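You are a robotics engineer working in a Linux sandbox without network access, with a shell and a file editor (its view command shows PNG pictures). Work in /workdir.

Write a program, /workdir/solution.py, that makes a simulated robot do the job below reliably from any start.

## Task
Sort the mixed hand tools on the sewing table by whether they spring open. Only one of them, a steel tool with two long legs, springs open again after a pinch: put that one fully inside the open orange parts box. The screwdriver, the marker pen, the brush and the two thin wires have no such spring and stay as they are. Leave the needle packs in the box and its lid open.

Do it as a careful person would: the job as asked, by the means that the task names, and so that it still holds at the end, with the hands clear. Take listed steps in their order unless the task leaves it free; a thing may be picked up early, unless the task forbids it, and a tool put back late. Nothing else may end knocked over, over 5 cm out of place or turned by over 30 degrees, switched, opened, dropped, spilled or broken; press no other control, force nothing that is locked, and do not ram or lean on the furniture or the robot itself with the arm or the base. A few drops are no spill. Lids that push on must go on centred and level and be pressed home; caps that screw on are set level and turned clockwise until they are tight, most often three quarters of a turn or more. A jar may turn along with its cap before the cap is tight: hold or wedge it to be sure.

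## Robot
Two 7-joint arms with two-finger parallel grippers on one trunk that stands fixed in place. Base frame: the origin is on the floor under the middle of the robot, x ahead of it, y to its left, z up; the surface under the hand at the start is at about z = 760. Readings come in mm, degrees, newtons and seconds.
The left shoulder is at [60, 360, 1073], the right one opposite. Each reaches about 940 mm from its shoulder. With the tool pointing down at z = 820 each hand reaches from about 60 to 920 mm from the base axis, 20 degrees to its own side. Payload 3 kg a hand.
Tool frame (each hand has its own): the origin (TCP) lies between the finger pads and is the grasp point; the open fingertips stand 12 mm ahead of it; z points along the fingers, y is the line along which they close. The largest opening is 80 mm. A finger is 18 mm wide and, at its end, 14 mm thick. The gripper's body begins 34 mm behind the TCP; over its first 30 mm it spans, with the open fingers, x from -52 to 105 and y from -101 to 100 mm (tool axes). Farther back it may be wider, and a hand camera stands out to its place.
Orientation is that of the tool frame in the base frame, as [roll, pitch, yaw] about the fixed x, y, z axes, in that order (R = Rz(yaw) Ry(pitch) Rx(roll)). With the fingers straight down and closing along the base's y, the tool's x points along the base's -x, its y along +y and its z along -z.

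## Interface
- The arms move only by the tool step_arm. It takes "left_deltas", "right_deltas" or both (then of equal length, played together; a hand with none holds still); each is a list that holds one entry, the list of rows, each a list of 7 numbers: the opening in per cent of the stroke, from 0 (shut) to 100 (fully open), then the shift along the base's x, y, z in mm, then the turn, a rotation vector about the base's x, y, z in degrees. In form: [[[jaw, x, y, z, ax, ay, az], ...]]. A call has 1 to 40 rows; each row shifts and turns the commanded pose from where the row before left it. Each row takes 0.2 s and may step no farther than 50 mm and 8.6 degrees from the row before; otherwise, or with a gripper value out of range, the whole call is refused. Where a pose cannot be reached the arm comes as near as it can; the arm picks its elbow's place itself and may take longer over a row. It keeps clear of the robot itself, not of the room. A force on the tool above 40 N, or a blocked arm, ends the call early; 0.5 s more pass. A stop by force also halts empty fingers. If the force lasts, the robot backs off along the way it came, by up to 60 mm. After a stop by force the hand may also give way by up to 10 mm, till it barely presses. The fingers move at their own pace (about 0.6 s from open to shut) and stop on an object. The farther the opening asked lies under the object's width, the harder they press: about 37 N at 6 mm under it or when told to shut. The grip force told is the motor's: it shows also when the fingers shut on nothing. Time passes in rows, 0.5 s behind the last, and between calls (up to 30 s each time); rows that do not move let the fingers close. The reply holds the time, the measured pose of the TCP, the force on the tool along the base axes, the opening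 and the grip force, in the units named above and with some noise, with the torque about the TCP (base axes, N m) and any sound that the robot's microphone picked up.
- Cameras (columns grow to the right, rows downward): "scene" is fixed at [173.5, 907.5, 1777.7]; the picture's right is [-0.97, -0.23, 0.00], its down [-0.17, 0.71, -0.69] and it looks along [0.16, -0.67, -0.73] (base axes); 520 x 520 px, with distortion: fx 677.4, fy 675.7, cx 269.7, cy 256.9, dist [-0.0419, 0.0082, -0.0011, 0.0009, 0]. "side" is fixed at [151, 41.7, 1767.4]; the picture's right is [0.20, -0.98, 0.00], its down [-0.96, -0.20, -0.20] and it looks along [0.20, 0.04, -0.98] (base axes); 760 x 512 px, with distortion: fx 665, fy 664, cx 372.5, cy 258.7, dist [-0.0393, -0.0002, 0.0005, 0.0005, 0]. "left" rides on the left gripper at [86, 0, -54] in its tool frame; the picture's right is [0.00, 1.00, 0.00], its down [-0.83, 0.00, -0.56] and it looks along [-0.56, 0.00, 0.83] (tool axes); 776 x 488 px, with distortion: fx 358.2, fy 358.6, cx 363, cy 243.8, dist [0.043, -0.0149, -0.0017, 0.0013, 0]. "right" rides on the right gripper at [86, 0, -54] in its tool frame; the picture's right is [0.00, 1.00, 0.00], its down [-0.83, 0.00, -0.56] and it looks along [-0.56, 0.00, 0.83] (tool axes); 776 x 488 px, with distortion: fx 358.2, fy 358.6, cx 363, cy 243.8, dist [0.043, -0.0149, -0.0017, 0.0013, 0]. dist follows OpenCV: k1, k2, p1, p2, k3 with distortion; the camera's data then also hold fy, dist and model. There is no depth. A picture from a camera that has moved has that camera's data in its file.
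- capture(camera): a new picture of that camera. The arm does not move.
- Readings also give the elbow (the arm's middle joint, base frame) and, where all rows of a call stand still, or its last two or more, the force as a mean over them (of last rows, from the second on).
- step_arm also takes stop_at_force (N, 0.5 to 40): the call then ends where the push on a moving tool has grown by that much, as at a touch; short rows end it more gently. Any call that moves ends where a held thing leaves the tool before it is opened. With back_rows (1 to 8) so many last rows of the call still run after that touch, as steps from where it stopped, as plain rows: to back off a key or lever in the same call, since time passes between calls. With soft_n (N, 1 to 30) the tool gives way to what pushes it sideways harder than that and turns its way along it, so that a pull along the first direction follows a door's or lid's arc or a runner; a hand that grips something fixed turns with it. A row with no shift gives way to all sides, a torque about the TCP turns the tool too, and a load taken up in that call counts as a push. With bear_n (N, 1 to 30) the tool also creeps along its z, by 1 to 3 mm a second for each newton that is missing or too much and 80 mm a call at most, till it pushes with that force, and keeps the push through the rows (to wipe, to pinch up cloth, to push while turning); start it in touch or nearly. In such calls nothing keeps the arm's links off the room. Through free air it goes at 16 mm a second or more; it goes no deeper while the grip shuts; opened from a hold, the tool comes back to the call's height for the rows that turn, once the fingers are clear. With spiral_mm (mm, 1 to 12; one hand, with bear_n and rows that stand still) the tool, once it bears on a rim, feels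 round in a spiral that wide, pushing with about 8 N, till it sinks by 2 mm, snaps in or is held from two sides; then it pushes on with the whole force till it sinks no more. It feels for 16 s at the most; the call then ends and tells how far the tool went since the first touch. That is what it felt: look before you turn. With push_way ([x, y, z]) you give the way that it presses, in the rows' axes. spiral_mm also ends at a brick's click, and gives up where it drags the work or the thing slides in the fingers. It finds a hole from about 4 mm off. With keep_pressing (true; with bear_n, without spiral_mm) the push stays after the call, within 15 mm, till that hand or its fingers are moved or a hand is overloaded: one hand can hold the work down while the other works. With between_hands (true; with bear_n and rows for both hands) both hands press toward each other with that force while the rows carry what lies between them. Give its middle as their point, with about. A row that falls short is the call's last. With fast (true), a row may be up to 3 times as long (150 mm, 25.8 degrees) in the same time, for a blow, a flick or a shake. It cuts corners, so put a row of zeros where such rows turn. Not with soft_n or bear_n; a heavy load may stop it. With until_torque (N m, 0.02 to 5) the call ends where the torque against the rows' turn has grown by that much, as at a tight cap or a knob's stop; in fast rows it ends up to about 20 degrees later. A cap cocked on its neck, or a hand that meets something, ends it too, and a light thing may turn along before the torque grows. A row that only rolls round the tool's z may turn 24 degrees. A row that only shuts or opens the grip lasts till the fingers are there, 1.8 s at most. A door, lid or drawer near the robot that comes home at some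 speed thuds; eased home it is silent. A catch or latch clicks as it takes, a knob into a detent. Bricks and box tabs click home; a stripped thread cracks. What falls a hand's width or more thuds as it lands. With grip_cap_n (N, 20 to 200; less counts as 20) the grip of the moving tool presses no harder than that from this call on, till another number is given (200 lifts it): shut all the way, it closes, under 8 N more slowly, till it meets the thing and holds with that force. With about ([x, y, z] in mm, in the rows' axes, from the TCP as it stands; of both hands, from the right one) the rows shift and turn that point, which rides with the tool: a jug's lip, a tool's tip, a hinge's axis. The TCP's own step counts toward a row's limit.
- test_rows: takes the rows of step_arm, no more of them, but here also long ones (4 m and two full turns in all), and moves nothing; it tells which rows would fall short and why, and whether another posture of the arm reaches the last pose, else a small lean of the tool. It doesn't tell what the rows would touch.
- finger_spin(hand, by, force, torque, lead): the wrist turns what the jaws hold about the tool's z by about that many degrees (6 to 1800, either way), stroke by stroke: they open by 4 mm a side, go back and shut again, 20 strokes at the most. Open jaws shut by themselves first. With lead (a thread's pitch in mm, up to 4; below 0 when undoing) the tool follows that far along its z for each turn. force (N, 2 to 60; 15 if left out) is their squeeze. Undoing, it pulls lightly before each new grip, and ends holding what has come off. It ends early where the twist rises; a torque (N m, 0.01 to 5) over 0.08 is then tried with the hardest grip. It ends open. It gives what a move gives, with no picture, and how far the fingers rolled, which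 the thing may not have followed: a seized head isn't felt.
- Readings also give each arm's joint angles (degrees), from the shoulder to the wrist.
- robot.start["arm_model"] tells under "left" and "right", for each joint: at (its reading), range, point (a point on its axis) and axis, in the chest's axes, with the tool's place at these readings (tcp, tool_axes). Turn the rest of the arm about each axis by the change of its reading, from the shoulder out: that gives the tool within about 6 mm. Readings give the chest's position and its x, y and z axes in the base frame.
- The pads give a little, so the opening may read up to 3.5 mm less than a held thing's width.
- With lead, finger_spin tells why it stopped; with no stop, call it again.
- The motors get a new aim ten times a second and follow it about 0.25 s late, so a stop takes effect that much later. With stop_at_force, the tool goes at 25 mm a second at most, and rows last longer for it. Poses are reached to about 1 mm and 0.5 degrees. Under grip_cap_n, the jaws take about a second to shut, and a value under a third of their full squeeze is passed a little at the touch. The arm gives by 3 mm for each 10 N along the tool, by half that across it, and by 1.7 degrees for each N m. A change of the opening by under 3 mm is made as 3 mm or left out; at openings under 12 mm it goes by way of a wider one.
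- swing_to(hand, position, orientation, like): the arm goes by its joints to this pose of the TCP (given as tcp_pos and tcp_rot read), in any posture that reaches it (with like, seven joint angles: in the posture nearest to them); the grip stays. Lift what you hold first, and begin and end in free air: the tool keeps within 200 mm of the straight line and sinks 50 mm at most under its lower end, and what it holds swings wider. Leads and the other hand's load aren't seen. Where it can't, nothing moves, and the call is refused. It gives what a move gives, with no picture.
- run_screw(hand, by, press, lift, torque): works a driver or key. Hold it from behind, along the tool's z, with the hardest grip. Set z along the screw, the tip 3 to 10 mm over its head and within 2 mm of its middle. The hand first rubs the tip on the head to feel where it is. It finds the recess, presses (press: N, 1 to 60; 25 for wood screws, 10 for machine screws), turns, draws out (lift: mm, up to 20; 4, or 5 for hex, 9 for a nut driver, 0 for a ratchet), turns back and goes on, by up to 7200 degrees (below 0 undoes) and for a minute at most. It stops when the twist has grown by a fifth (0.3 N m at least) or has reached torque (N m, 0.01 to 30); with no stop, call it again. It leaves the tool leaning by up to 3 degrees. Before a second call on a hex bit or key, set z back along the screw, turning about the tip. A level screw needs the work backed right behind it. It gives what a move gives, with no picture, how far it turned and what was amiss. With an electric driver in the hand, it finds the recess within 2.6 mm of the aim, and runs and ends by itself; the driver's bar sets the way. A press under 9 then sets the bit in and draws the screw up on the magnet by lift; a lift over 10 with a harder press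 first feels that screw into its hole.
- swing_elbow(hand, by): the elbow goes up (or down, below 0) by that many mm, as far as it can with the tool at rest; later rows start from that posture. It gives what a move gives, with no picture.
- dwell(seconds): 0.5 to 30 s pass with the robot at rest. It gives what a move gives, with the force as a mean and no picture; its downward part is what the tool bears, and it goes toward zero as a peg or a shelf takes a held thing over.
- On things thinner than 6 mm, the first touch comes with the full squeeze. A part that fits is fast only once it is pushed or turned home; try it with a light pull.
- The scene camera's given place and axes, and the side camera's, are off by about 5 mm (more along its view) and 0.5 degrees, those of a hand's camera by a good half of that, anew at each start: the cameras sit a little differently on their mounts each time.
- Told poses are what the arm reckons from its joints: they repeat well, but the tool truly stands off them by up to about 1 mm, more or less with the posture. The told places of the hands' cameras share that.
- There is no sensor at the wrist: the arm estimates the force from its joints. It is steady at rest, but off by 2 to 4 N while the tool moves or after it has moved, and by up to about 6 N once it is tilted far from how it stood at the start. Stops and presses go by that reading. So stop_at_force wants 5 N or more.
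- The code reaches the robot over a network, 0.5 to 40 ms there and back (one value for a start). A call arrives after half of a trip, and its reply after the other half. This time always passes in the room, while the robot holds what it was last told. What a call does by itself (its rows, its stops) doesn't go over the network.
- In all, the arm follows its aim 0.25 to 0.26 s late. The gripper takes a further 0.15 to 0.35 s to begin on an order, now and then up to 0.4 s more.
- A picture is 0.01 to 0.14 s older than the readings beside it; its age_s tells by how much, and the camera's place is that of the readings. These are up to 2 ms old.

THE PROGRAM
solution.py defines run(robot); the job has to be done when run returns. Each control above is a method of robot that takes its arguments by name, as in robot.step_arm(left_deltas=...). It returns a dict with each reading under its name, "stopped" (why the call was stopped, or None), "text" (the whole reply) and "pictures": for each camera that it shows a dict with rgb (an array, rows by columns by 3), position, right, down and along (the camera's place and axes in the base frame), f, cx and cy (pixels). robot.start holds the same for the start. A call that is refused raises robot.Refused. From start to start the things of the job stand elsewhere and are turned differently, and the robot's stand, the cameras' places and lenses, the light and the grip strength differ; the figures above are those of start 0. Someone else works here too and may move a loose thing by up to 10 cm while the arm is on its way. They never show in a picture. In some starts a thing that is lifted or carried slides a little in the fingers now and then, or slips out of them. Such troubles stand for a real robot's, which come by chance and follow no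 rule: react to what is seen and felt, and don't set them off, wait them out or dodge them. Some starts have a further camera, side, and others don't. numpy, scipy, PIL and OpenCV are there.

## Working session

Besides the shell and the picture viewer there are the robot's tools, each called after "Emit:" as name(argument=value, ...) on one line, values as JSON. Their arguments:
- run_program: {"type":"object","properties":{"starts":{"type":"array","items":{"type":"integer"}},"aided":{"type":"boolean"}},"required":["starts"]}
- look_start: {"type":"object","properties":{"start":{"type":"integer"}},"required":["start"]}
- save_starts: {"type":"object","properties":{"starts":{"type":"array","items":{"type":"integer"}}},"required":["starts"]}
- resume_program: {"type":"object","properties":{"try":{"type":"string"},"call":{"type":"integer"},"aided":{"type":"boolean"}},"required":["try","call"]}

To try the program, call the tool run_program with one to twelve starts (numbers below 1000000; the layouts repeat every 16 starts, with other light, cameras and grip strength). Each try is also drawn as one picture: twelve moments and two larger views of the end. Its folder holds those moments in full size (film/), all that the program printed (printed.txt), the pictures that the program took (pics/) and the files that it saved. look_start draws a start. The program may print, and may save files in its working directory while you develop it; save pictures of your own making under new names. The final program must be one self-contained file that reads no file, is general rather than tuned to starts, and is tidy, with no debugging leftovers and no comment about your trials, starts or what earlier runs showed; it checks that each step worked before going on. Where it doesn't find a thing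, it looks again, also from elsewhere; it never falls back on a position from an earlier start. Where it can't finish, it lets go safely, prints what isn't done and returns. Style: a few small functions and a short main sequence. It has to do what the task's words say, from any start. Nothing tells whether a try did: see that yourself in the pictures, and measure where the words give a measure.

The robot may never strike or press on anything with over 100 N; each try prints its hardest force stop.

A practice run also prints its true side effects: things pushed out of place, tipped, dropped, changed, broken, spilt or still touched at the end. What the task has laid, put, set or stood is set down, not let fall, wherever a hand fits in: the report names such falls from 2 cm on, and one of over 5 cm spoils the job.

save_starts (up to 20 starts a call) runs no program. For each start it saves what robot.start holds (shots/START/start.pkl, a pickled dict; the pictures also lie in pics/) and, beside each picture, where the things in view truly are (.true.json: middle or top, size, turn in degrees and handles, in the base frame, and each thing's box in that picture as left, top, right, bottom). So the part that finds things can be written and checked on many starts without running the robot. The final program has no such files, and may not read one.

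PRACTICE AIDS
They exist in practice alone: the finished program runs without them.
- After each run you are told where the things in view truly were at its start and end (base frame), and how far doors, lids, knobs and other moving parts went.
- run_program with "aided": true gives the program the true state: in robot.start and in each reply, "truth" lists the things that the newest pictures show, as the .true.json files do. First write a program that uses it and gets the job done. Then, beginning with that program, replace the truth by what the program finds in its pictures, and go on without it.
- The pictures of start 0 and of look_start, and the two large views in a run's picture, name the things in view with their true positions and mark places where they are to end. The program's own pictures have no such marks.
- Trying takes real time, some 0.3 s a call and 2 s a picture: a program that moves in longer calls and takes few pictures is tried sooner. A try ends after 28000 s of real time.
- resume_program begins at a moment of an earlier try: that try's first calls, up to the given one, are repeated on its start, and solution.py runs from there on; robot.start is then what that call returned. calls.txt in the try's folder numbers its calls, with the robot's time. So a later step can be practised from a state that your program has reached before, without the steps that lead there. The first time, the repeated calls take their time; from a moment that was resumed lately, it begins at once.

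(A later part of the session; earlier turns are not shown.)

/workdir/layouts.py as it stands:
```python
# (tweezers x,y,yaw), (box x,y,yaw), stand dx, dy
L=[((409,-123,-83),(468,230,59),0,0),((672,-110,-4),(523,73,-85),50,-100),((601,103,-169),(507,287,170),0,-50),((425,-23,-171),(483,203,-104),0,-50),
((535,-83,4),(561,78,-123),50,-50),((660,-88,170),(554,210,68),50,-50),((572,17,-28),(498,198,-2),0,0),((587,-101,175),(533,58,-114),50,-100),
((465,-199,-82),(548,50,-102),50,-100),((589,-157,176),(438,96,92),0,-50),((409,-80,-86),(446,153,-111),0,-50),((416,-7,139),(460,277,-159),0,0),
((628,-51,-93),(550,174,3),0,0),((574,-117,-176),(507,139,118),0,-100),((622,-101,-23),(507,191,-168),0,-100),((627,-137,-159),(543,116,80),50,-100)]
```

```bash
mkdir -p /workdir/src; cd /workdir/src; cat > a_head.py <<'E'
"""Put the tweezers, the one tool that springs open, into the open orange parts box.

Lengths are in mm and angles in degrees, in the base frame.
A place is (x, y, yaw) on the table; the lid of the box is on the left of its yaw.
A pose is (x, y, z, yaw, pitch) of a hand; a positive pitch raises its camera.
"""
from collections import namedtuple
from itertools import product

import cv2
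import numpy as np
from scipy import ndimage
from scipy.optimize import least_squares
from scipy.spatial.transform import Rotation

TABLE = 760.0                                # height of the table's top
MACHINE_SETBACK = 375.0                      # from the table's front edge to the machine's lamp
BOX = np.array([102.5, 72.5, 72.0])          # half length, half width, height
WALL = 4.0
LID_LENGTH, LID_LEAN = 148.0, 25.0
HALF = 68.5                                  # half the length of the tweezers
TIP = 12.0                                   # fingertips ahead of the TCP
SIDE = {"left": 1, "right": -1}
UP = np.array([0.0, 0.0, 1.0])

Grip = namedtuple("Grip", "long tilt")       # how far the tweezers reach out under the camera, and their slope
Plan = namedtuple("Plan", "score margin hand pose opening grip shift", defaults=(None, None))


class Failed(Exception):
    """A step cannot be done."""


def sin(angle):
    return np.sin(np.radians(angle))


def cos(angle):
    return np.cos(np.radians(angle))


def unit(angle):
    return np.array([cos(angle), sin(angle), 0.0])


def wrap(angle, period=360):
    return (angle + period / 2) % period - period / 2


def frame(place):
    """Origin and axes (as columns) of a place."""
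    return np.array([*place[:2], TABLE]), np.stack([unit(place[2]), unit(place[2] + 90), UP], 1)


def axes(pose):
    """Tool axes (as columns) of a pose."""
    out, pitch = -unit(pose[3]), pose[4]
    return np.stack([cos(pitch) * out + sin(pitch) * UP, unit(pose[3] + 90), sin(pitch) * out - cos(pitch) * UP], 1)


def backed(pose, distance):
    """The pose drawn back along its fingers."""
    return np.r_[pose[:3] - distance * axes(pose)[:, 2], pose[3:]]
E
cat > c_plan.py <<'E'


# ---------------------------------------------------------------- planning

def lid_points(box):
    origin, turn = frame(box)
    local = [(x, BOX[1] + t * sin(LID_LEAN), BOX[2] + t * cos(LID_LEAN))
             for x, t in product(np.linspace(-BOX[0], BOX[0], 19), np.linspace(0, LID_LENGTH, 18))]
    return origin + np.array(local) @ turn.T


def obstacles(scene):
    """Points on the box, on its lid and on a plane in front of the sewing machine."""
    origin, turn = frame(scene.box)
    ring = [(BOX[0] * a, BOX[1] * b) for t in np.linspace(-1, 1, 25) for a, b in ((t, 1), (t, -1), (1, t), (-1, t))]
    walls = origin + np.array([(x, y, z) for x, y in ring for z in (20, 46, BOX[2])]) @ turn.T
    machine = list(product([scene.edge + MACHINE_SETBACK], range(-450, 300, 25), range(810, 1120, 50)))
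    return np.vstack([walls, lid_points(scene.box), machine])


def gap(points, blocks):
    """Least distance from the points to blocks (x0, x1, y0, y1, z0, z1); below 0 inside."""
    blocks = np.array(blocks, float)[:, None]
    over = np.maximum(blocks[..., 0::2] - points, points - blocks[..., 1::2])
    return (np.linalg.norm(np.maximum(over, 0), axis=2) + np.minimum(over.max(2), 0)).min()


def posture(hand, pose):
    """Wrist centre, forearm axes, yaw within the last joint's range and slack to the arm's limits, elbow up."""
    tool, side = axes(pose), SIDE[hand]
    wrist = top = backed(pose, 207)[:3]
    for _ in range(3):
        span = wrist - (60, 360 * side, 1073)
        reach, bearing = np.linalg.norm(span), np.degrees(np.arctan2(span[1], span[0]))
        elbow = np.arccos(min(1, (393 ** 2 + reach ** 2 - 327 ** 2) / (2 * 393 * reach)))
        rise = np.degrees(elbow - np.arcsin(span[2] / reach)) + 12
        forearm = sin(rise) * UP - cos(rise) * unit(bearing)
        local = forearm @ tool
        wrist = top + 88 * tool[:, :2] @ local[:2] / np.hypot(*local[:2])
    bend = np.degrees(np.arccos(-local[2])) * np.sign((top - wrist) @ unit(bearing))
    twist = wrap(np.degrees(np.arctan2(local[1], local[0])) + 45 * side)
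    yaw = bearing + twist - 45 * side
    inward = -side * unit(bearing + 90)
    slack = min(720 - reach, 1.5 * (bend - 5), 160 - abs(twist))
    return wrist, np.stack([forearm, inward, np.cross(forearm, inward)], 1), yaw + wrap(pose[3] - yaw), slack


def margin(hand, pose, points, opening, grip=None):
    """How far hand, wrist and load keep from the points, also on the way in along the fingers, or from a limit."""
    finger = opening / 2 + 27
    outline = [(-11, 11, finger, TIP), (-22, 22, 102, -34), (-32, 32, 104, -62),
               (-53, 0, 17, -40), (0, 110, 15, -46), (-50, 50, 50, -100)]
    if grip:
        outline.append((grip.long - 2 * HALF, grip.long, 3, TIP + grip.long * sin(grip.tilt)))
    blocks = [(x0, x1, -y, y, -400, z) for x0, x1, y, z in outline]
    wrist, forearm, _, slack = posture(hand, pose)
    return min(gap((points - pose[:3]) @ axes(pose), blocks),
               gap((points - wrist) @ forearm, [(0, 300, 0, 80, 0, 0)]) - 58, slack)


def touching(spot, height, yaw, pitch):
    """The pose whose fingertips rest at that height over a spot."""
    pose = np.array([*spot[:2], TABLE + height + 8 * abs(sin(pitch)), yaw, pitch])
    return backed(pose, TIP)


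def plan_release(hand, box, grip):
    """The pose with the hand just over the rim that leaves the most room to the walls and the lid."""
    origin, turn = frame(box)
    lid, plans = lid_points(box), []
    outline = np.array([*product((-11, 11), (-34, 34)), *product((grip.long, grip.long - 2 * HALF), (-5, 5))])
    for end, slant, x, y, pitch in product((0, 1), (0, 20, 35, 45, 55), range(-45, 46, 15), range(-34, -17, 4), (-8, 0, 8)):
        heading = 180 - slant if end else slant
        inside = (x, y) + outline @ np.stack([unit(heading), unit(heading + 90)])[:, :2]
        room = (BOX[:2] - WALL - abs(inside)).min(0) * (0.6, 1)
        if room.min() > 0:
            pose = touching(origin + turn @ (x, y, 0), BOX[2] - 42 + abs(pitch) * 0.25, box[2] + heading + 180, pitch)
            clear = min(*room, margin(hand, pose, lid, 14))
            slope_error = abs(grip.tilt - pitch - np.degrees(np.arcsin(24 / grip.long)))
            plans.append(Plan(clear - 0.25 * slope_error, clear, hand, pose, 14, grip))
    return max(plans, key=lambda plan: plan.score)


def crowding(scene, pose, xs, ys):
    """Penalty for other small things near a patch of the table, given in the hand's level axes."""
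    patch = np.array(list(product(xs, ys))) @ np.stack([-unit(pose[3]), unit(pose[3] + 90)])
    return 4 * max(0, 5 - scene.room(patch + pose[:3] + TIP * axes(pose)[:, 2]))


def plan_pinch(scene, tweezers, hands, skews=(0, -15, 15, -30, 30)):
    """The best grip near either end, with the long end under the camera. hands: each hand's bonus."""
    points, plans = obstacles(scene), []
    for hand, end, offset, skew, pitch in product(hands, (0, 180), (42, 30, 15), skews, (0, 7, 14, 22)):
        spot = frame(tweezers)[0] - offset * unit(tweezers[2] + end)
        pose = touching(spot, 0, tweezers[2] + end + skew + 180, pitch)
        opening, grip = 22 + 0.45 * abs(skew), Grip(HALF + offset, pitch)
        clear = margin(hand, pose, points, opening, grip)
        penalty = 0.2 * abs(skew) + 0.4 * abs(pitch - 14) + 0.25 * (42 - offset)
        penalty += crowding(scene, pose, (-9, 0, 9), np.linspace(-1, 1, 11) * (opening / 2 + 14))
        if skew:
            penalty += crowding(scene, pose, np.linspace(0, grip.long, 20), [0])
        plans.append(Plan(min(clear, 25) - penalty + hands[hand], clear, hand, pose, opening, grip))
    return max(plans, key=lambda plan: plan.score)


def plan_slide(scene, tweezers, hands):
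    """Where to rest the shut fingertips on the tweezers, and how to draw them to a place where they can be pinched."""
    points, (origin, turn) = obstacles(scene), frame(tweezers)
    body = origin + np.linspace(-HALF, HALF, 20)[:, None] * turn[:, 0]
    now = gap((points - origin) @ turn, [(-HALF, HALF, 0, 0, 0, 10)])
    shifts = []
    for way, length in product(range(0, 360, 30), (45, 80)):
        shift = length * unit(way)
        steps = [shift * t for t in np.linspace(0.2, 1, 9)]
        walls = min(gap((points - origin - step) @ turn, [(-HALF, HALF, 0, 0, 0, 10)]) for step in steps)
        if walls > min(now - 1, 12) and (origin + shift)[0] > min(origin[0], scene.edge + 40):
            pinch = plan_pinch(scene, tweezers + shift, hands, skews=(0,))
            shifts.append((pinch.score - 5 * max(0, 8 - scene.room(np.vstack([body + step for step in steps]))), shift))
    shifts = sorted(shifts, key=lambda entry: -entry[0])[:5]
    plans = []
    for hand, offset, skew, pitch in product(SIDE, (0, -22, 22, -42, 42), range(0, 360, 15), (0, -15, 15, 25, 35)):
        if pitch and abs(sin(skew)) > 0.9:       # the fingertips' lowest edge has to cross the tweezers
            continue
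        spot = origin + offset * turn[:, 0] - 7 * np.sign(pitch) * unit(tweezers[2] + skew)
        pose = touching(spot, 8, tweezers[2] + skew, pitch)
        start = margin(hand, pose, points, 0)
        penalty = 0.1 * abs(pitch) + 0.05 * abs(offset) + crowding(scene, pose, (-9, 9), (-14, 0, 14))
        for gain, shift in shifts if start > 3 else ():
            clear = min(start, *(margin(hand, pose + np.r_[shift * t, 0, 0], points, 0) for t in (0.5, 1)))
            if clear > 3:
                plans.append(Plan(min(clear, 20) - penalty + gain, clear, hand, pose, 0, None, shift))
    return max(plans, key=lambda plan: plan.score, default=None)
E
cd /workdir; cat > mc1.py <<'E'
import time,sys
exec(open('src/a_head.py').read()+open('src/c_plan.py').read())
from layouts import L
np.set_printoptions(suppress=True,precision=0)
class S:
    def __init__(s,box,dx,dy):
        s.box=np.array(box,float); s.edge=380+dx
        segs=[((450,-217),(450,-83),10),((550,-152),(612,-152),6),((508,-241),(652,-293),8),((688,-176),(688,-176),20)]
        s.c=[(np.array(a)+(dx,dy)+(np.array(b)-a)*t,r) for a,b,r in segs for t in np.linspace(0,1,20)]
        s.C=np.array([c for c,r in s.c]); s.R=np.array([r for c,r in s.c])
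    def room(s,P): return max(0,(np.linalg.norm(P[:,None,:2]-s.C,axis=2)-s.R).min())
def show(p): return None if p is None else f"s{p.score:.0f} m{p.margin:.0f} {p.hand} {p.pose} {p.grip and tuple(round(float(g)) for g in p.grip)} {p.shift}"
def hands_for(sc):
    rel={h:plan_release(h,sc.box,Grip(110,14)) for h in SIDE}
    return rel,{h:3*min(r.margin-9,0) for h,r in rel.items()}
if __name__=='__main__':
  for i,(tw,box,dx,dy) in enumerate(L):
    sc=S(box,dx,dy); t=time.time(); rel,hands=hands_for(sc); t1=time.time()
    tw=np.array(tw,float); p=plan_pinch(sc,tw,hands); t2=time.time()
    print(i,{h:(round(r.margin),int(r.pose[4])) for h,r in rel.items()},show(p),f'{t1-t:.1f} {t2-t1:.1f}')
    if p.score<8:
        s=plan_slide(sc,tw,hands); print('    slide',show(s),f'{time.time()-t2:.1f}')
        if s: print('    then',show(plan_pinch(sc,tw+s.shift,hands)))
E
python3 mc1.py
```

```text
0 {'left': (11, 0), 'right': (11, 0)} s25 m34 right [404. -78. 774.  97.  14.] (110, 14) None 0.4 0.2
1 {'left': (11, 0), 'right': (11, 0)} s16 m22 right [ 714. -113.  772.  356.    0.] (110, 0) None 0.4 0.2
2 {'left': (11, 0), 'right': (11, 0)} s-7 m-1 right [558.  93. 774. 221.  14.] (110, 14) None 0.4 0.2
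    slide s39 m21 right [581. 102. 782.  71. -15.] None [ -0. -80.   0.] 1.8
    then s22 m26 left [557.  14. 774. 206.  14.] (110, 14) None
3 {'left': (11, 0), 'right': (11, 0)} s20 m23 left [381. -31. 774. 204.  14.] (110, 14) None 0.4 0.2
4 {'left': (11, 0), 'right': (11, 0)} s-2 m4 left [489. -87. 774. 199.  22.] (110, 22) None 0.4 0.2
    slide s40 m25 left [514. -83. 782. 244.  25.] None [-39. -23.   0.] 1.5
    then s23 m23 left [ 451. -109.  774.  184.   14.] (110, 14) None
5 {'left': (11, 0), 'right': (11, 0)} s25 m29 left [616. -80. 774. 530.  14.] (110, 14) None 0.4 0.2
6 {'left': (11, 0), 'right': (11, 0)} s22 m31 left [610.  -3. 773. 332.   7.] (110, 7) None 0.4 0.2
7 {'left': (11, 0), 'right': (11, 0)} s-9 m-3 right [ 620. -105.  774.  340.   14.] (98, 14) None 0.4 0.2
    slide s15 m9 right [ 627. -101.  782.  475.  -15.] None [ -0. -80.   0.] 1.3
    then s19 m26 right [ 630. -185.  773.  340.    7.] (110, 7) None
8 {'left': (11, 0), 'right': (11, 0)} s25 m31 right [ 459. -155.  774.   98.   14.] (110, 14) None 0.4 0.2
9 {'left': (11, 8), 'right': (11, 8)} s25 m35 left [ 544. -154.  774.  536.   14.] (110, 14) None 0.4 0.2
10 {'left': (11, 0), 'right': (11, 0)} s22 m62 left [ 411. -113.  774.  274.   14.] (98, 14) None 0.4 0.2
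11 {'left': (11, 0), 'right': (11, 0)} s25 m60 left [450. -36. 774. 319.  14.] (110, 14) None 0.4 0.2
12 {'left': (11, 0), 'right': (11, 0)} s25 m25 left [626. -96. 774. 267.  14.] (110, 14) None 0.4 0.2
13 {'left': (11, 8), 'right': (11, 0)} s22 m42 left [ 617. -114.  773.    4.    7.] (110, 7) None 0.4 0.2
14 {'left': (11, 0), 'right': (11, 0)} s22 m25 right [582. -84. 773. 157.   7.] (110, 7) None 0.4 0.2
15 {'left': (11, 0), 'right': (11, 8)} s25 m53 left [ 585. -153.  774.  201.   14.] (110, 14) None 0.4 0.2
```

```bash
cd /workdir/src; cat > d_arm.py <<'E'


# ---------------------------------------------------------------- motion

class Arm:
    """One arm, with its last readings and the opening that it was last told."""

    def __init__(self, robot, hand):
        self.robot, self.hand, self.opening = robot, hand, 80.0
        self.read(robot.start)

    def read(self, reply):
        self.width = reply[f"{self.hand}_grip_width"]
        self.tool = Rotation.from_euler("xyz", reply[f"{self.hand}_tcp_rot"], degrees=True).as_matrix()
        angles = np.degrees([np.arctan2(-self.tool[0, 1], self.tool[1, 1]), np.arcsin(self.tool[2, 0])])
        self.pose = self.unwound(np.r_[reply[f"{self.hand}_tcp_pos"], angles])

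    def unwound(self, pose):
        return np.r_[pose[:3], posture(self.hand, np.array(pose, float))[2], pose[4]]

    def holds(self):
        return self.opening == 0 and self.width > 0.8

    def play(self, rows, **options):
        """Run rows of shifts and turns; tells why they stopped early, or None."""
        for first in range(0, len(rows), 40):
            part = [[self.opening / 0.8, *map(float, row)] for row in rows[first:first + 40]]
            reply = self.robot.step_arm(**{f"{self.hand}_deltas": [part]}, **options)
            self.read(reply)
            if reply["stopped"]:
                return reply["stopped"]
        return None

    def move(self, *goals, step=30, **options):
        """Go straight from goal to goal; tells whether the hand got there unhindered."""
        rows, last, tool = [], self.pose, self.tool
        for goal in map(self.unwound, goals):
            count = max(np.linalg.norm(goal[:3] - last[:3]) / step, np.linalg.norm(goal[3:] - last[3:]) / 6)
            for pose in np.linspace(last, goal, int(count) + 2)[1:]:
                rows.append([*(pose - last)[:3], *Rotation.from_matrix(axes(pose) @ tool.T).as_rotvec(degrees=True)])
                last, tool = pose, axes(pose)
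        stopped = self.play(rows + [np.zeros(6)], **options)
        return not stopped and np.linalg.norm(self.pose - last) < 5

    def set_opening(self, opening):
        if opening != self.opening:
            self.opening = float(opening)
            self.play([np.zeros(6)] * 3)

    def travel(self, goal, points, grip=None):
        """Back out along the fingers, cross at the lowest height that is clear, and go in along the fingers."""
        start, goal, best = self.pose, self.unwound(goal), (-np.inf, None)
        for height, pull in product(range(860, 1041, 30), (0, 80)):
            out, over = (backed(pose, max(0, height - pose[2]) / cos(pose[4])) for pose in (start, goal))
            way = [out, out - (pull, 0, 0, 0, 0), over - (pull, 0, 0, 0, 0), over]
            poses = np.vstack([np.linspace(a, b, 10, endpoint=False) for a, b in zip(way, way[1:])])
            margins = [margin(self.hand, pose, points, self.opening, grip) for pose in [*poses, over]]
            clear = min(margins) - min(margins[0] - 2, margins[-1] - 2, 30)
            best = max(best, (clear, way), key=lambda entry: entry[0])
            if clear >= 0:
                break
        return self.move(*best[1], goal)
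E
cat > e_steps.py <<'E'


# ---------------------------------------------------------------- the job

def lookout(hand, x=540, y=None):
    """A pose high over the table, with the camera looking down."""
    return np.array([x, 30 + 180 * SIDE[hand] if y is None else y, 1170, 0, 20.0])


def park(arm):
    """Take the hand up and out to its own side."""
    goal = np.array([380, 600 * SIDE[arm.hand], 1150, 0, 0.0])
    if np.linalg.norm(arm.pose - goal) > 20:
        withdraw(arm)
        arm.move(goal, step=45)


def withdraw(arm):
    """Back out along the fingers until the hand is higher than the lid."""
    if arm.pose[2] < 1010:
        arm.move(backed(arm.pose, (1020 - arm.pose[2]) / cos(arm.pose[4])))


def survey(arms, scene):
    for arm in arms.values():
        withdraw(arm)
        arm.set_opening(80)
    for arm in arms.values():
        arm.move(lookout(arm.hand), step=45)
    return scene.survey()


def choose(scene, tweezers, may_slide, busy):
    """Plan a pinch, or a slide where the tweezers lie too near something for that."""
    hands = {hand: 3 * min(plan_release(hand, scene.box, Grip(110, 14)).margin - 9, 0) + 3 * (hand == busy)
             for hand in SIDE}
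    plan = plan_pinch(scene, tweezers, hands)
    slide = plan_slide(scene, tweezers, hands) if may_slide and plan.score < 8 else None
    if not slide and plan.margin < 3:
        raise Failed("no hand fits in at the tweezers")
    return slide or plan


def fetch(arms, scene, tweezers):
    """Pick the tweezers up. Gives the plan that did it, or None if they have to be looked for anew."""
    hand, slides = None, 0
    for _ in range(12):
        plan = choose(scene, tweezers, slides < 4, hand)
        print("plan", plan)
        hand, arm = plan.hand, arms[plan.hand]
        park(arms["left" if hand == "right" else "right"])
        arm.set_opening(plan.opening)
        hover = arm.unwound(backed(plan.pose, 110))
        if np.linalg.norm(hover - arm.pose) > 15:
            if not arm.travel(hover, obstacles(scene)):
                return None
            tweezers = scene.look(hand, tweezers)
            if tweezers is None:
                return None
            continue
        if not arm.move(hover, backed(plan.pose, 30)):
            return None
        seen = scene.look(hand, tweezers)
        if seen is None or np.linalg.norm(seen - tweezers) > 8:
            arm.move(hover)
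            tweezers = scene.look(hand, tweezers)
            if tweezers is None:
                return None
            continue
        arm.move(backed(plan.pose, 10))
        arm.move(backed(plan.pose, -2 if plan.grip else -8), step=2, stop_at_force=6)
        print("touch", arm.pose - arm.unwound(plan.pose))
        if arm.pose[2] - plan.pose[2] > 4:
            return None
        if plan.grip:
            arm.set_opening(0)
            arm.move(backed(arm.pose, 40), step=15)
            print("width", arm.width)
            return plan if arm.holds() else None
        slides += 1
        arm.move(arm.pose + np.r_[plan.shift, 0, 0], step=5, bear_n=5)
        arm.move(backed(arm.pose, 110))
        tweezers = scene.look(hand, tweezers + plan.shift)
        if tweezers is None:
            return None
    return None


def deliver(arm, scene, grip):
    """Carry the tweezers to the box and set them down in it; tells whether they were let go there."""
    for _ in range(6):
        plan = plan_release(arm.hand, scene.box, grip)
        print("release", plan)
        hover = arm.unwound(backed(plan.pose, 90))
        if np.linalg.norm(hover - arm.pose) > 12:
            arm.travel(hover, obstacles(scene), grip)
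            if not arm.holds():
                return False
            scene.look_at_box(arm.hand)
            continue
        arm.move(hover, backed(plan.pose, 20), step=12)
        if not arm.holds():
            return False
        ok = arm.move(plan.pose, step=3, stop_at_force=6)
        print("down", ok, arm.pose - arm.unwound(plan.pose))
        scene.snap(arm.hand, "down")
        arm.set_opening(plan.opening)
        scene.snap(arm.hand, "open")
        arm.move(hover, step=15)
        scene.snap(arm.hand, "up")
        withdraw(arm)
        arm.set_opening(80)
        scene.snap(arm.hand, "high")
        return True
    return False


def run(robot):
    arms, scene = {hand: Arm(robot, hand) for hand in SIDE}, Scene(robot)
    try:
        for _ in range(4):
            tweezers = survey(arms, scene)
            plan = fetch(arms, scene, tweezers)
            if plan and deliver(arms[plan.hand], scene, plan.grip):
                break
    except Failed as reason:
        print("not done:", reason)
    finally:
        scene.save()
E
cat > b_truth.py <<'E'

import pickle
np.set_printoptions(suppress=True,precision=1,linewidth=200)
_out=[]
_print=print
def print(*a): _out.append(" ".join(str(x) for x in a))
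class Scene:
    def __init__(s,robot):
        s.robot=robot; s.log=[]; s.th={}; s.note(robot.start['truth'])
    def note(s,truth):
        for t in truth: s.th[t['name']]=t
    def snap(s,cam,tag):
        r=s.robot.capture(camera=cam); p=dict(r['pictures'][cam]); p['rgb']=cv2.imencode('.png',p['rgb'])[1]
        s.note(r['truth']); s.log.append((tag,cam,p,r['truth']))
        t=s.th['tweezers']; print(tag,cam,t['centre'],t['yaw'],t['tilt'],t['foot_top_z'],'box',s.th['parts box']['centre'],s.th['parts box']['yaw'])
    def state(s):
        b=s.th['parts box']; s.box=np.array([*b['centre'][:2],b['yaw']]); t=s.th['tweezers']
        return np.array([*t['centre'][:2],t['yaw']])-2*unit(t['yaw']+90)
    def survey(s):
        s.snap('left','survey'); s.snap('right','survey')
        m=s.th['marker pen']['centre']; dx,dy=m[0]-450,m[1]+150; s.edge=380+dx
        segs=[((450,-217),(450,-83),10),((550,-152),(612,-152),6),((508,-241),(652,-293),8),((688,-176),(688,-176),20)]
        c=[(np.array(a)+(dx,dy)+(np.array(b)-a)*t,r) for a,b,r in segs for t in np.linspace(0,1,20)]
        s.C=np.array([x for x,r in c]); s.R=np.array([r for x,r in c])
        return s.state()
    def room(s,P): return max(0,(np.linalg.norm(P[:,None,:2]-s.C,axis=2)-s.R).min())
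    def look(s,hand,guess): s.snap(hand,'look'); return s.state()
    def look_at_box(s,hand): s.snap(hand,'box'); s.state()
    def save(s):
        pickle.dump(s.log,open('log.pkl','wb')); open('out.txt','w').write("\n".join(_out)+"\n")
E
cd /workdir; cat src/a_head.py src/b_truth.py src/c_plan.py src/d_arm.py src/e_steps.py > solution.py
```

```text
(no output)
```

Emit:
run_program(starts=[7,9], aided=true)

```text
start 7: the program ran to its end; ended at 62 s after 36 calls; force stops 0; side effects: none; picture: runs/006_start7/film.png
truly, at the start (base frame, mm): tweezers middle [587.0, -101.0, 764.0], turned 175.0 degrees; parts box middle [533.0, 58.0, 796.0], turned -114.0 degrees; parts box lid middle [628.0, 15.0, 901.0], turned to 115.0 degrees (shut 0.0, open 115.0); marker pen middle [500.0, -250.0, 769.0], turned -90.0 degrees; tweezers arm middle [589.0, -96.0, 764.0], turned to -0.0 degrees (shut 0.0, open 4.0); threading wire middle [631.0, -252.0, 762.0], turned -90.0 degrees; lamp head middle [852.0, -122.0, 1086.0], turned to 0.0 degrees (shut -50.0, open 50.0); needle pack middle [550.0, 105.0, 767.0], turned -110.0 degrees; needle pack middle [516.0, 11.0, 767.0], turned -94.0 degrees; lint brush middle [630.0, -367.0, 763.0], turned -20.0 degrees; left needle tension knob middle [858.0, -199.0, 937.0], turned to 0.0 degrees (shut -120.0, open 120.0); right needle tension knob middle [858.0, -231.0, 937.0], turned to 0.0 degrees (shut -120.0, open 120.0); upper looper tension knob middle [858.0, -263.0, 937.0], turned to 0.0 degrees (shut -120.0, open 120.0); needle pack middle [533.0, 58.0, 767.0], turned -102.0 degrees; lower looper tension knob middle [858.0, -295.0, 937.0], turned to 0.0 degrees (shut -120.0, open 120.0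); elastic roll middle [738.0, -276.0, 766.0], turned -90.0 degrees
truly, at the end (base frame, mm): tweezers middle [541.0, 72.0, 773.0], turned 110.0 degrees; parts box middle [533.0, 58.0, 796.0], turned -114.0 degrees; parts box lid middle [628.0, 15.0, 901.0], turned to 115.0 degrees (shut 0.0, open 115.0); tweezers arm middle [541.0, 70.0, 779.0], turned to -0.0 degrees (shut 0.0, open 4.0); needle pack middle [550.0, 105.0, 767.0], turned -110.0 degrees; needle pack middle [533.0, 58.0, 767.0], turned -102.0 degrees; needle pack middle [516.0, 11.0, 767.0], turned -94.0 degrees; collar middle [833.0, -19.0, 802.0], its own corners [[818.0, 7.0, 761.0], [801.0, -64.0, 771.0], [868.0, -66.0, 826.0], [888.0, 25.0, 763.0]], 67% lying open; lamp head middle [852.0, -122.0, 1086.0], turned to 0.0 degrees (shut -50.0, open 50.0); shirt front piece middle [865.0, 180.0, 763.0], its own corners [[741.0, 299.0, 763.0], [775.0, 68.0, 763.0], [1031.0, 118.0, 761.0], [927.0, 272.0, 765.0]], 100% lying open; marker pen middle [500.0, -250.0, 769.0], turned -90.0 degrees
truly, parts that move: parts box lid turns from 0 (shut) to 115 (open) degrees: 115 at the start, 115 to 115 on the way, 115 at the end; tweezers arm turns from 0 (shut) to 4 (open) degrees: -0 at the start, -0 to 2.8 on the way, -0 at the end; lamp head turns from -50 (shut) to 50 (open) degrees: 0 at the start, 0 to 0 on the way, 0 at the end; left needle tension knob turns from -120 (shut) to 120 (open) degrees: 0 at the start, 0 to 0 on the way, 0 at the end; right needle tension knob turns from -120 (shut) to 120 (open) degrees: 0 at the start, 0 to 0 on the way, 0 at the end; upper looper tension knob turns from -120 (shut) to 120 (open) degrees: 0 at the start, 0 to 0 on the way, 0 at the end; lower looper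 tension knob turns from -120 (shut) to 120 (open) degrees: 0 at the start, 0 to 0 on the way, 0 at the end; looper cover turns from 0 (shut) to 80 (open) degrees: -0 at the start, -0 to -0 on the way, -0 at the end

start 9: the program ran to its end; ended at 49 s after 32 calls; force stops 0; side effects: none; picture: runs/006_start9/film.png
truly, at the start (base frame, mm): tweezers middle [589.0, -157.0, 764.0], turned 176.0 degrees; parts box middle [438.0, 96.0, 796.0], turned 92.0 degrees; marker pen middle [450.0, -200.0, 769.0], turned -90.0 degrees; threading wire middle [581.0, -202.0, 762.0], turned -90.0 degrees; lower looper tension knob middle [808.0, -245.0, 937.0], turned to 0.0 degrees (shut -120.0, open 120.0); lint brush middle [580.0, -317.0, 763.0], turned -20.0 degrees; upper looper tension knob middle [808.0, -213.0, 937.0], turned to 0.0 degrees (shut -120.0, open 120.0); shirt front piece middle [815.0, 230.0, 763.0], its own corners [[691.0, 349.0, 763.0], [725.0, 117.0, 763.0], [981.0, 167.0, 761.0], [877.0, 322.0, 765.0]], 100% lying open; right needle tension knob middle [808.0, -181.0, 937.0], turned to 0.0 degrees (shut -120.0, open 120.0); tweezers arm middle [592.0, -151.0, 764.0], turned to -0.0 degrees (shut 0.0, open 4.0); lamp head middle [802.0, -72.0, 1086.0], turned to 0.0 degrees (shut -50.0, open 50.0); left needle tension knob middle [808.0, -149.0, 937.0], turned to 0.0 degrees (shut -120.0, open 120.0); collar middle [783.0, 31.0, 802.0], its own corners [[768.0, 57.0, 761.0], [751.0, -14.0, 771.0], [818.0, -16.0, 826.0], [838.0, 74.0, 763.0]], 67% lying open; elastic roll middle [688.0, -226.0, 766.0], turned -90.0 degrees; cross screwdriver middle [530.0, -450.0, 775.0], turned -90.0 degrees; needle pack middle [433.0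, 146.0, 767.0], turned 112.0 degrees
truly, at the end (base frame, mm): tweezers middle [441.0, 85.0, 773.0], turned -36.0 degrees; parts box middle [438.0, 96.0, 796.0], turned 92.0 degrees; parts box lid middle [334.0, 92.0, 901.0], turned to 115.0 degrees (shut 0.0, open 115.0); tweezers arm middle [439.0, 87.0, 779.0], turned to -0.0 degrees (shut 0.0, open 4.0); needle pack middle [443.0, 46.0, 767.0], turned 96.0 degrees; needle pack middle [438.0, 96.0, 767.0], turned 104.0 degrees; needle pack middle [433.0, 146.0, 767.0], turned 112.0 degrees; lamp head middle [802.0, -72.0, 1086.0], turned to 0.0 degrees (shut -50.0, open 50.0); marker pen middle [450.0, -200.0, 769.0], turned -90.0 degrees; threading wire middle [581.0, -202.0, 762.0], turned -90.0 degrees; collar middle [783.0, 31.0, 802.0], its own corners [[768.0, 57.0, 761.0], [751.0, -14.0, 771.0], [818.0, -16.0, 826.0], [838.0, 74.0, 763.0]], 67% lying open; left needle tension knob middle [808.0, -149.0, 937.0], turned to 0.0 degrees (shut -120.0, open 120.0); right needle tension knob middle [808.0, -181.0, 937.0], turned to 0.0 degrees (shut -120.0, open 120.0); needle bar middle [841.0, -66.0, 876.0], slid to 0.0 (shut 0.0, open 20.0); cloth trimming middle [772.0, -118.0, 766.0]; upper looper tension knob middle [808.0, -213.0, 937.0], turned to 0.0 degrees (shut -120.0, open 120.0)
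truly, parts that move: lower looper tension knob turns from -120 (shut) to 120 (open) degrees: 0 at the start, 0 to 0 on the way, 0 at the end; upper looper tension knob turns from -120 (shut) to 120 (open) degrees: 0 at the start, 0 to 0 on the way, 0 at the end; right needle tension knob turns from -120 (shut) to 120 (open) degrees: 0 at the start, 0 to 0 on the way, 0 at the end; tweezers arm turns from 0 (shut) to 4 (open) degrees: -0 at the start, -0 to 4.4 on the way, -0 at the end; lamp head turns from -50 (shut) to 50 (open) degrees: 0 at the start, 0 to 0 on the way, 0 at the end; left needle tension knob turns from -120 (shut) to 120 (open) degrees: 0 at the start, 0 to 0 on the way, 0 at the end; parts box lid turns from 0 (shut) to 115 (open) degrees: 115 at the start, 115 to 115 on the way, 115 at the end; looper cover turns from 0 (shut) to 80 (open) degrees: -0 at the start, -0 to -0 on the way, -0 at the end
```

```bash
cd /workdir; ls; ls src runs runs/006*; cat src/a_head.py src/b_truth.py src/c_plan.py
```

```text
exp_head.py
geo0.py
ik0.py
layouts.py
mc0.py
mc1.py
pics
runs
shots
solution.py
src
start0
tab.py
tab2.py
util.py
v
runs:
002_start0
003_start13
004_start5
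005_start21
006_start7
006_start9

runs/006_start7:
calls.txt
film
film.png
log.pkl
out.txt
pics
printed.txt
solution.py

runs/006_start9:
calls.txt
film
film.png
log.pkl
out.txt
pics
printed.txt
solution.py

src:
a_head.py
b_truth.py
c_plan.py
d_arm.py
e_steps.py
"""Put the tweezers, the one tool that springs open, into the open orange parts box.

Lengths are in mm and angles in degrees, in the base frame.
A place is (x, y, yaw) on the table; the lid of the box is on the left of its yaw.
A pose is (x, y, z, yaw, pitch) of a hand; a positive pitch raises its camera.
"""
from collections import namedtuple
from itertools import product

import cv2
import numpy as np
from scipy import ndimage
from scipy.optimize import least_squares
from scipy.spatial.transform import Rotation

TABLE = 760.0                                # height of the table's top
MACHINE_SETBACK = 375.0                      # from the table's front edge to the machine's lamp
BOX = np.array([102.5, 72.5, 72.0])          # half length, half width, height
WALL = 4.0
LID_LENGTH, LID_LEAN = 148.0, 25.0
HALF = 68.5                                  # half the length of the tweezers
TIP = 12.0                                   # fingertips ahead of the TCP
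SIDE = {"left": 1, "right": -1}
UP = np.array([0.0, 0.0, 1.0])

Grip = namedtuple("Grip", "long tilt")       # how far the tweezers reach out under the camera, and their slope
Plan = namedtuple("Plan", "score margin hand pose opening grip shift", defaults=(None, None))


class Failed(Exception):
    """A step cannot be done."""


def sin(angle):
    return np.sin(np.radians(angle))


def cos(angle):
    return np.cos(np.radians(angle))


def unit(angle):
    return np.array([cos(angle), sin(angle), 0.0])


def wrap(angle, period=360):
    return (angle + period / 2) % period - period / 2


def frame(place):
    """Origin and axes (as columns) of a place."""
    return np.array([*place[:2], TABLE]), np.stack([unit(place[2]), unit(place[2] + 90), UP], 1)


def axes(pose):
    """Tool axes (as columns) of a pose."""
    out, pitch = -unit(pose[3]), pose[4]
    return np.stack([cos(pitch) * out + sin(pitch) * UP, unit(pose[3] + 90), sin(pitch) * out - cos(pitch) * UP], 1)


def backed(pose, distance):
    """The pose drawn back along its fingers."""
    return np.r_[pose[:3] - distance * axes(pose)[:, 2], pose[3:]]

import pickle
np.set_printoptions(suppress=True,precision=1,linewidth=200)
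_out=[]
_print=print
def print(*a): _out.append(" ".join(str(x) for x in a))
class Scene:
    def __init__(s,robot):
        s.robot=robot; s.log=[]; s.th={}; s.note(robot.start['truth'])
    def note(s,truth):
        for t in truth: s.th[t['name']]=t
    def snap(s,cam,tag):
        r=s.robot.capture(camera=cam); p=dict(r['pictures'][cam]); p['rgb']=cv2.imencode('.png',p['rgb'])[1]
        s.note(r['truth']); s.log.append((tag,cam,p,r['truth']))
        t=s.th['tweezers']; print(tag,cam,t['centre'],t['yaw'],t['tilt'],t['foot_top_z'],'box',s.th['parts box']['centre'],s.th['parts box']['yaw'])
    def state(s):
        b=s.th['parts box']; s.box=np.array([*b['centre'][:2],b['yaw']]); t=s.th['tweezers']
        return np.array([*t['centre'][:2],t['yaw']])-2*unit(t['yaw']+90)
    def survey(s):
        s.snap('left','survey'); s.snap('right','survey')
        m=s.th['marker pen']['centre']; dx,dy=m[0]-450,m[1]+150; s.edge=380+dx
        segs=[((450,-217),(450,-83),10),((550,-152),(612,-152),6),((508,-241),(652,-293),8),((688,-176),(688,-176),20)]
        c=[(np.array(a)+(dx,dy)+(np.array(b)-a)*t,r) for a,b,r in segs for t in np.linspace(0,1,20)]
        s.C=np.array([x for x,r in c]); s.R=np.array([r for x,r in c])
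        return s.state()
    def room(s,P): return max(0,(np.linalg.norm(P[:,None,:2]-s.C,axis=2)-s.R).min())
    def look(s,hand,guess): s.snap(hand,'look'); return s.state()
    def look_at_box(s,hand): s.snap(hand,'box'); s.state()
    def save(s):
        pickle.dump(s.log,open('log.pkl','wb')); open('out.txt','w').write("\n".join(_out)+"\n")


# ---------------------------------------------------------------- planning

def lid_points(box):
    origin, turn = frame(box)
    local = [(x, BOX[1] + t * sin(LID_LEAN), BOX[2] + t * cos(LID_LEAN))
             for x, t in product(np.linspace(-BOX[0], BOX[0], 19), np.linspace(0, LID_LENGTH, 18))]
    return origin + np.array(local) @ turn.T


def obstacles(scene):
    """Points on the box, on its lid and on a plane in front of the sewing machine."""
    origin, turn = frame(scene.box)
    ring = [(BOX[0] * a, BOX[1] * b) for t in np.linspace(-1, 1, 25) for a, b in ((t, 1), (t, -1), (1, t), (-1, t))]
    walls = origin + np.array([(x, y, z) for x, y in ring for z in (20, 46, BOX[2])]) @ turn.T
    machine = list(product([scene.edge + MACHINE_SETBACK], range(-450, 300, 25), range(810, 1120, 50)))
    return np.vstack([walls, lid_points(scene.box), machine])


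def gap(points, blocks):
    """Least distance from the points to blocks (x0, x1, y0, y1, z0, z1); below 0 inside."""
    blocks = np.array(blocks, float)[:, None]
    over = np.maximum(blocks[..., 0::2] - points, points - blocks[..., 1::2])
    return (np.linalg.norm(np.maximum(over, 0), axis=2) + np.minimum(over.max(2), 0)).min()


def posture(hand, pose):
    """Wrist centre, forearm axes, yaw within the last joint's range and slack to the arm's limits, elbow up."""
    tool, side = axes(pose), SIDE[hand]
    wrist = top = backed(pose, 207)[:3]
    for _ in range(3):
        span = wrist - (60, 360 * side, 1073)
        reach, bearing = np.linalg.norm(span), np.degrees(np.arctan2(span[1], span[0]))
        elbow = np.arccos(min(1, (393 ** 2 + reach ** 2 - 327 ** 2) / (2 * 393 * reach)))
        rise = np.degrees(elbow - np.arcsin(span[2] / reach)) + 12
        forearm = sin(rise) * UP - cos(rise) * unit(bearing)
        local = forearm @ tool
        wrist = top + 88 * tool[:, :2] @ local[:2] / np.hypot(*local[:2])
    bend = np.degrees(np.arccos(-local[2])) * np.sign((top - wrist) @ unit(bearing))
    twist = wrap(np.degrees(np.arctan2(local[1], local[0])) + 45 * side)
    yaw = bearing + twist - 45 * side
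    inward = -side * unit(bearing + 90)
    slack = min(720 - reach, 1.5 * (bend - 5), 160 - abs(twist))
    return wrist, np.stack([forearm, inward, np.cross(forearm, inward)], 1), yaw + wrap(pose[3] - yaw), slack


def margin(hand, pose, points, opening, grip=None):
    """How far hand, wrist and load keep from the points, also on the way in along the fingers, or from a limit."""
    finger = opening / 2 + 27
    outline = [(-11, 11, finger, TIP), (-22, 22, 102, -34), (-32, 32, 104, -62),
               (-53, 0, 17, -40), (0, 110, 15, -46), (-50, 50, 50, -100)]
    if grip:
        outline.append((grip.long - 2 * HALF, grip.long, 3, TIP + grip.long * sin(grip.tilt)))
    blocks = [(x0, x1, -y, y, -400, z) for x0, x1, y, z in outline]
    wrist, forearm, _, slack = posture(hand, pose)
    return min(gap((points - pose[:3]) @ axes(pose), blocks),
               gap((points - wrist) @ forearm, [(0, 300, 0, 80, 0, 0)]) - 58, slack)


def touching(spot, height, yaw, pitch):
    """The pose whose fingertips rest at that height over a spot."""
    pose = np.array([*spot[:2], TABLE + height + 8 * abs(sin(pitch)), yaw, pitch])
    return backed(pose, TIP)


def plan_release(hand, box, grip):
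    """The pose with the hand just over the rim that leaves the most room to the walls and the lid."""
    origin, turn = frame(box)
    lid, plans = lid_points(box), []
    outline = np.array([*product((-11, 11), (-34, 34)), *product((grip.long, grip.long - 2 * HALF), (-5, 5))])
    for end, slant, x, y, pitch in product((0, 1), (0, 20, 35, 45, 55), range(-45, 46, 15), range(-34, -17, 4), (-8, 0, 8)):
        heading = 180 - slant if end else slant
        inside = (x, y) + outline @ np.stack([unit(heading), unit(heading + 90)])[:, :2]
        room = (BOX[:2] - WALL - abs(inside)).min(0) * (0.6, 1)
        if room.min() > 0:
            pose = touching(origin + turn @ (x, y, 0), BOX[2] - 42 + abs(pitch) * 0.25, box[2] + heading + 180, pitch)
            clear = min(*room, margin(hand, pose, lid, 14))
            slope_error = abs(grip.tilt - pitch - np.degrees(np.arcsin(24 / grip.long)))
            plans.append(Plan(clear - 0.25 * slope_error, clear, hand, pose, 14, grip))
    return max(plans, key=lambda plan: plan.score)


def crowding(scene, pose, xs, ys):
    """Penalty for other small things near a patch of the table, given in the hand's level axes."""
    patch = np.array(list(product(xs, ys))) @ np.stack([-unit(pose[3]), unit(pose[3] + 90)])
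    return 4 * max(0, 5 - scene.room(patch + pose[:3] + TIP * axes(pose)[:, 2]))


def plan_pinch(scene, tweezers, hands, skews=(0, -15, 15, -30, 30)):
    """The best grip near either end, with the long end under the camera. hands: each hand's bonus."""
    points, plans = obstacles(scene), []
    for hand, end, offset, skew, pitch in product(hands, (0, 180), (42, 30, 15), skews, (0, 7, 14, 22)):
        spot = frame(tweezers)[0] - offset * unit(tweezers[2] + end)
        pose = touching(spot, 0, tweezers[2] + end + skew + 180, pitch)
        opening, grip = 22 + 0.45 * abs(skew), Grip(HALF + offset, pitch)
        clear = margin(hand, pose, points, opening, grip)
        penalty = 0.2 * abs(skew) + 0.4 * abs(pitch - 14) + 0.25 * (42 - offset)
        penalty += crowding(scene, pose, (-9, 0, 9), np.linspace(-1, 1, 11) * (opening / 2 + 14))
        if skew:
            penalty += crowding(scene, pose, np.linspace(0, grip.long, 20), [0])
        plans.append(Plan(min(clear, 25) - penalty + hands[hand], clear, hand, pose, opening, grip))
    return max(plans, key=lambda plan: plan.score)


def plan_slide(scene, tweezers, hands):
    """Where to rest the shut fingertips on the tweezers, and how to draw them to a place where they can be pinched."""
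    points, (origin, turn) = obstacles(scene), frame(tweezers)
    body = origin + np.linspace(-HALF, HALF, 20)[:, None] * turn[:, 0]
    now = gap((points - origin) @ turn, [(-HALF, HALF, 0, 0, 0, 10)])
    shifts = []
    for way, length in product(range(0, 360, 30), (45, 80)):
        shift = length * unit(way)
        steps = [shift * t for t in np.linspace(0.2, 1, 9)]
        walls = min(gap((points - origin - step) @ turn, [(-HALF, HALF, 0, 0, 0, 10)]) for step in steps)
        if walls > min(now - 1, 12) and (origin + shift)[0] > min(origin[0], scene.edge + 40):
            pinch = plan_pinch(scene, tweezers + shift, hands, skews=(0,))
            shifts.append((pinch.score - 5 * max(0, 8 - scene.room(np.vstack([body + step for step in steps]))), shift))
    shifts = sorted(shifts, key=lambda entry: -entry[0])[:5]
    plans = []
    for hand, offset, skew, pitch in product(SIDE, (0, -22, 22, -42, 42), range(0, 360, 15), (0, -15, 15, 25, 35)):
        if pitch and abs(sin(skew)) > 0.9:       # the fingertips' lowest edge has to cross the tweezers
            continue
        spot = origin + offset * turn[:, 0] - 7 * np.sign(pitch) * unit(tweezers[2] + skew)
        pose = touching(spot, 8, tweezers[2] + skew, pitch)
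        start = margin(hand, pose, points, 0)
        penalty = 0.1 * abs(pitch) + 0.05 * abs(offset) + crowding(scene, pose, (-9, 9), (-14, 0, 14))
        for gain, shift in shifts if start > 3 else ():
            clear = min(start, *(margin(hand, pose + np.r_[shift * t, 0, 0], points, 0) for t in (0.5, 1)))
            if clear > 3:
                plans.append(Plan(min(clear, 20) - penalty + gain, clear, hand, pose, 0, None, shift))
    return max(plans, key=lambda plan: plan.score, default=None)
```

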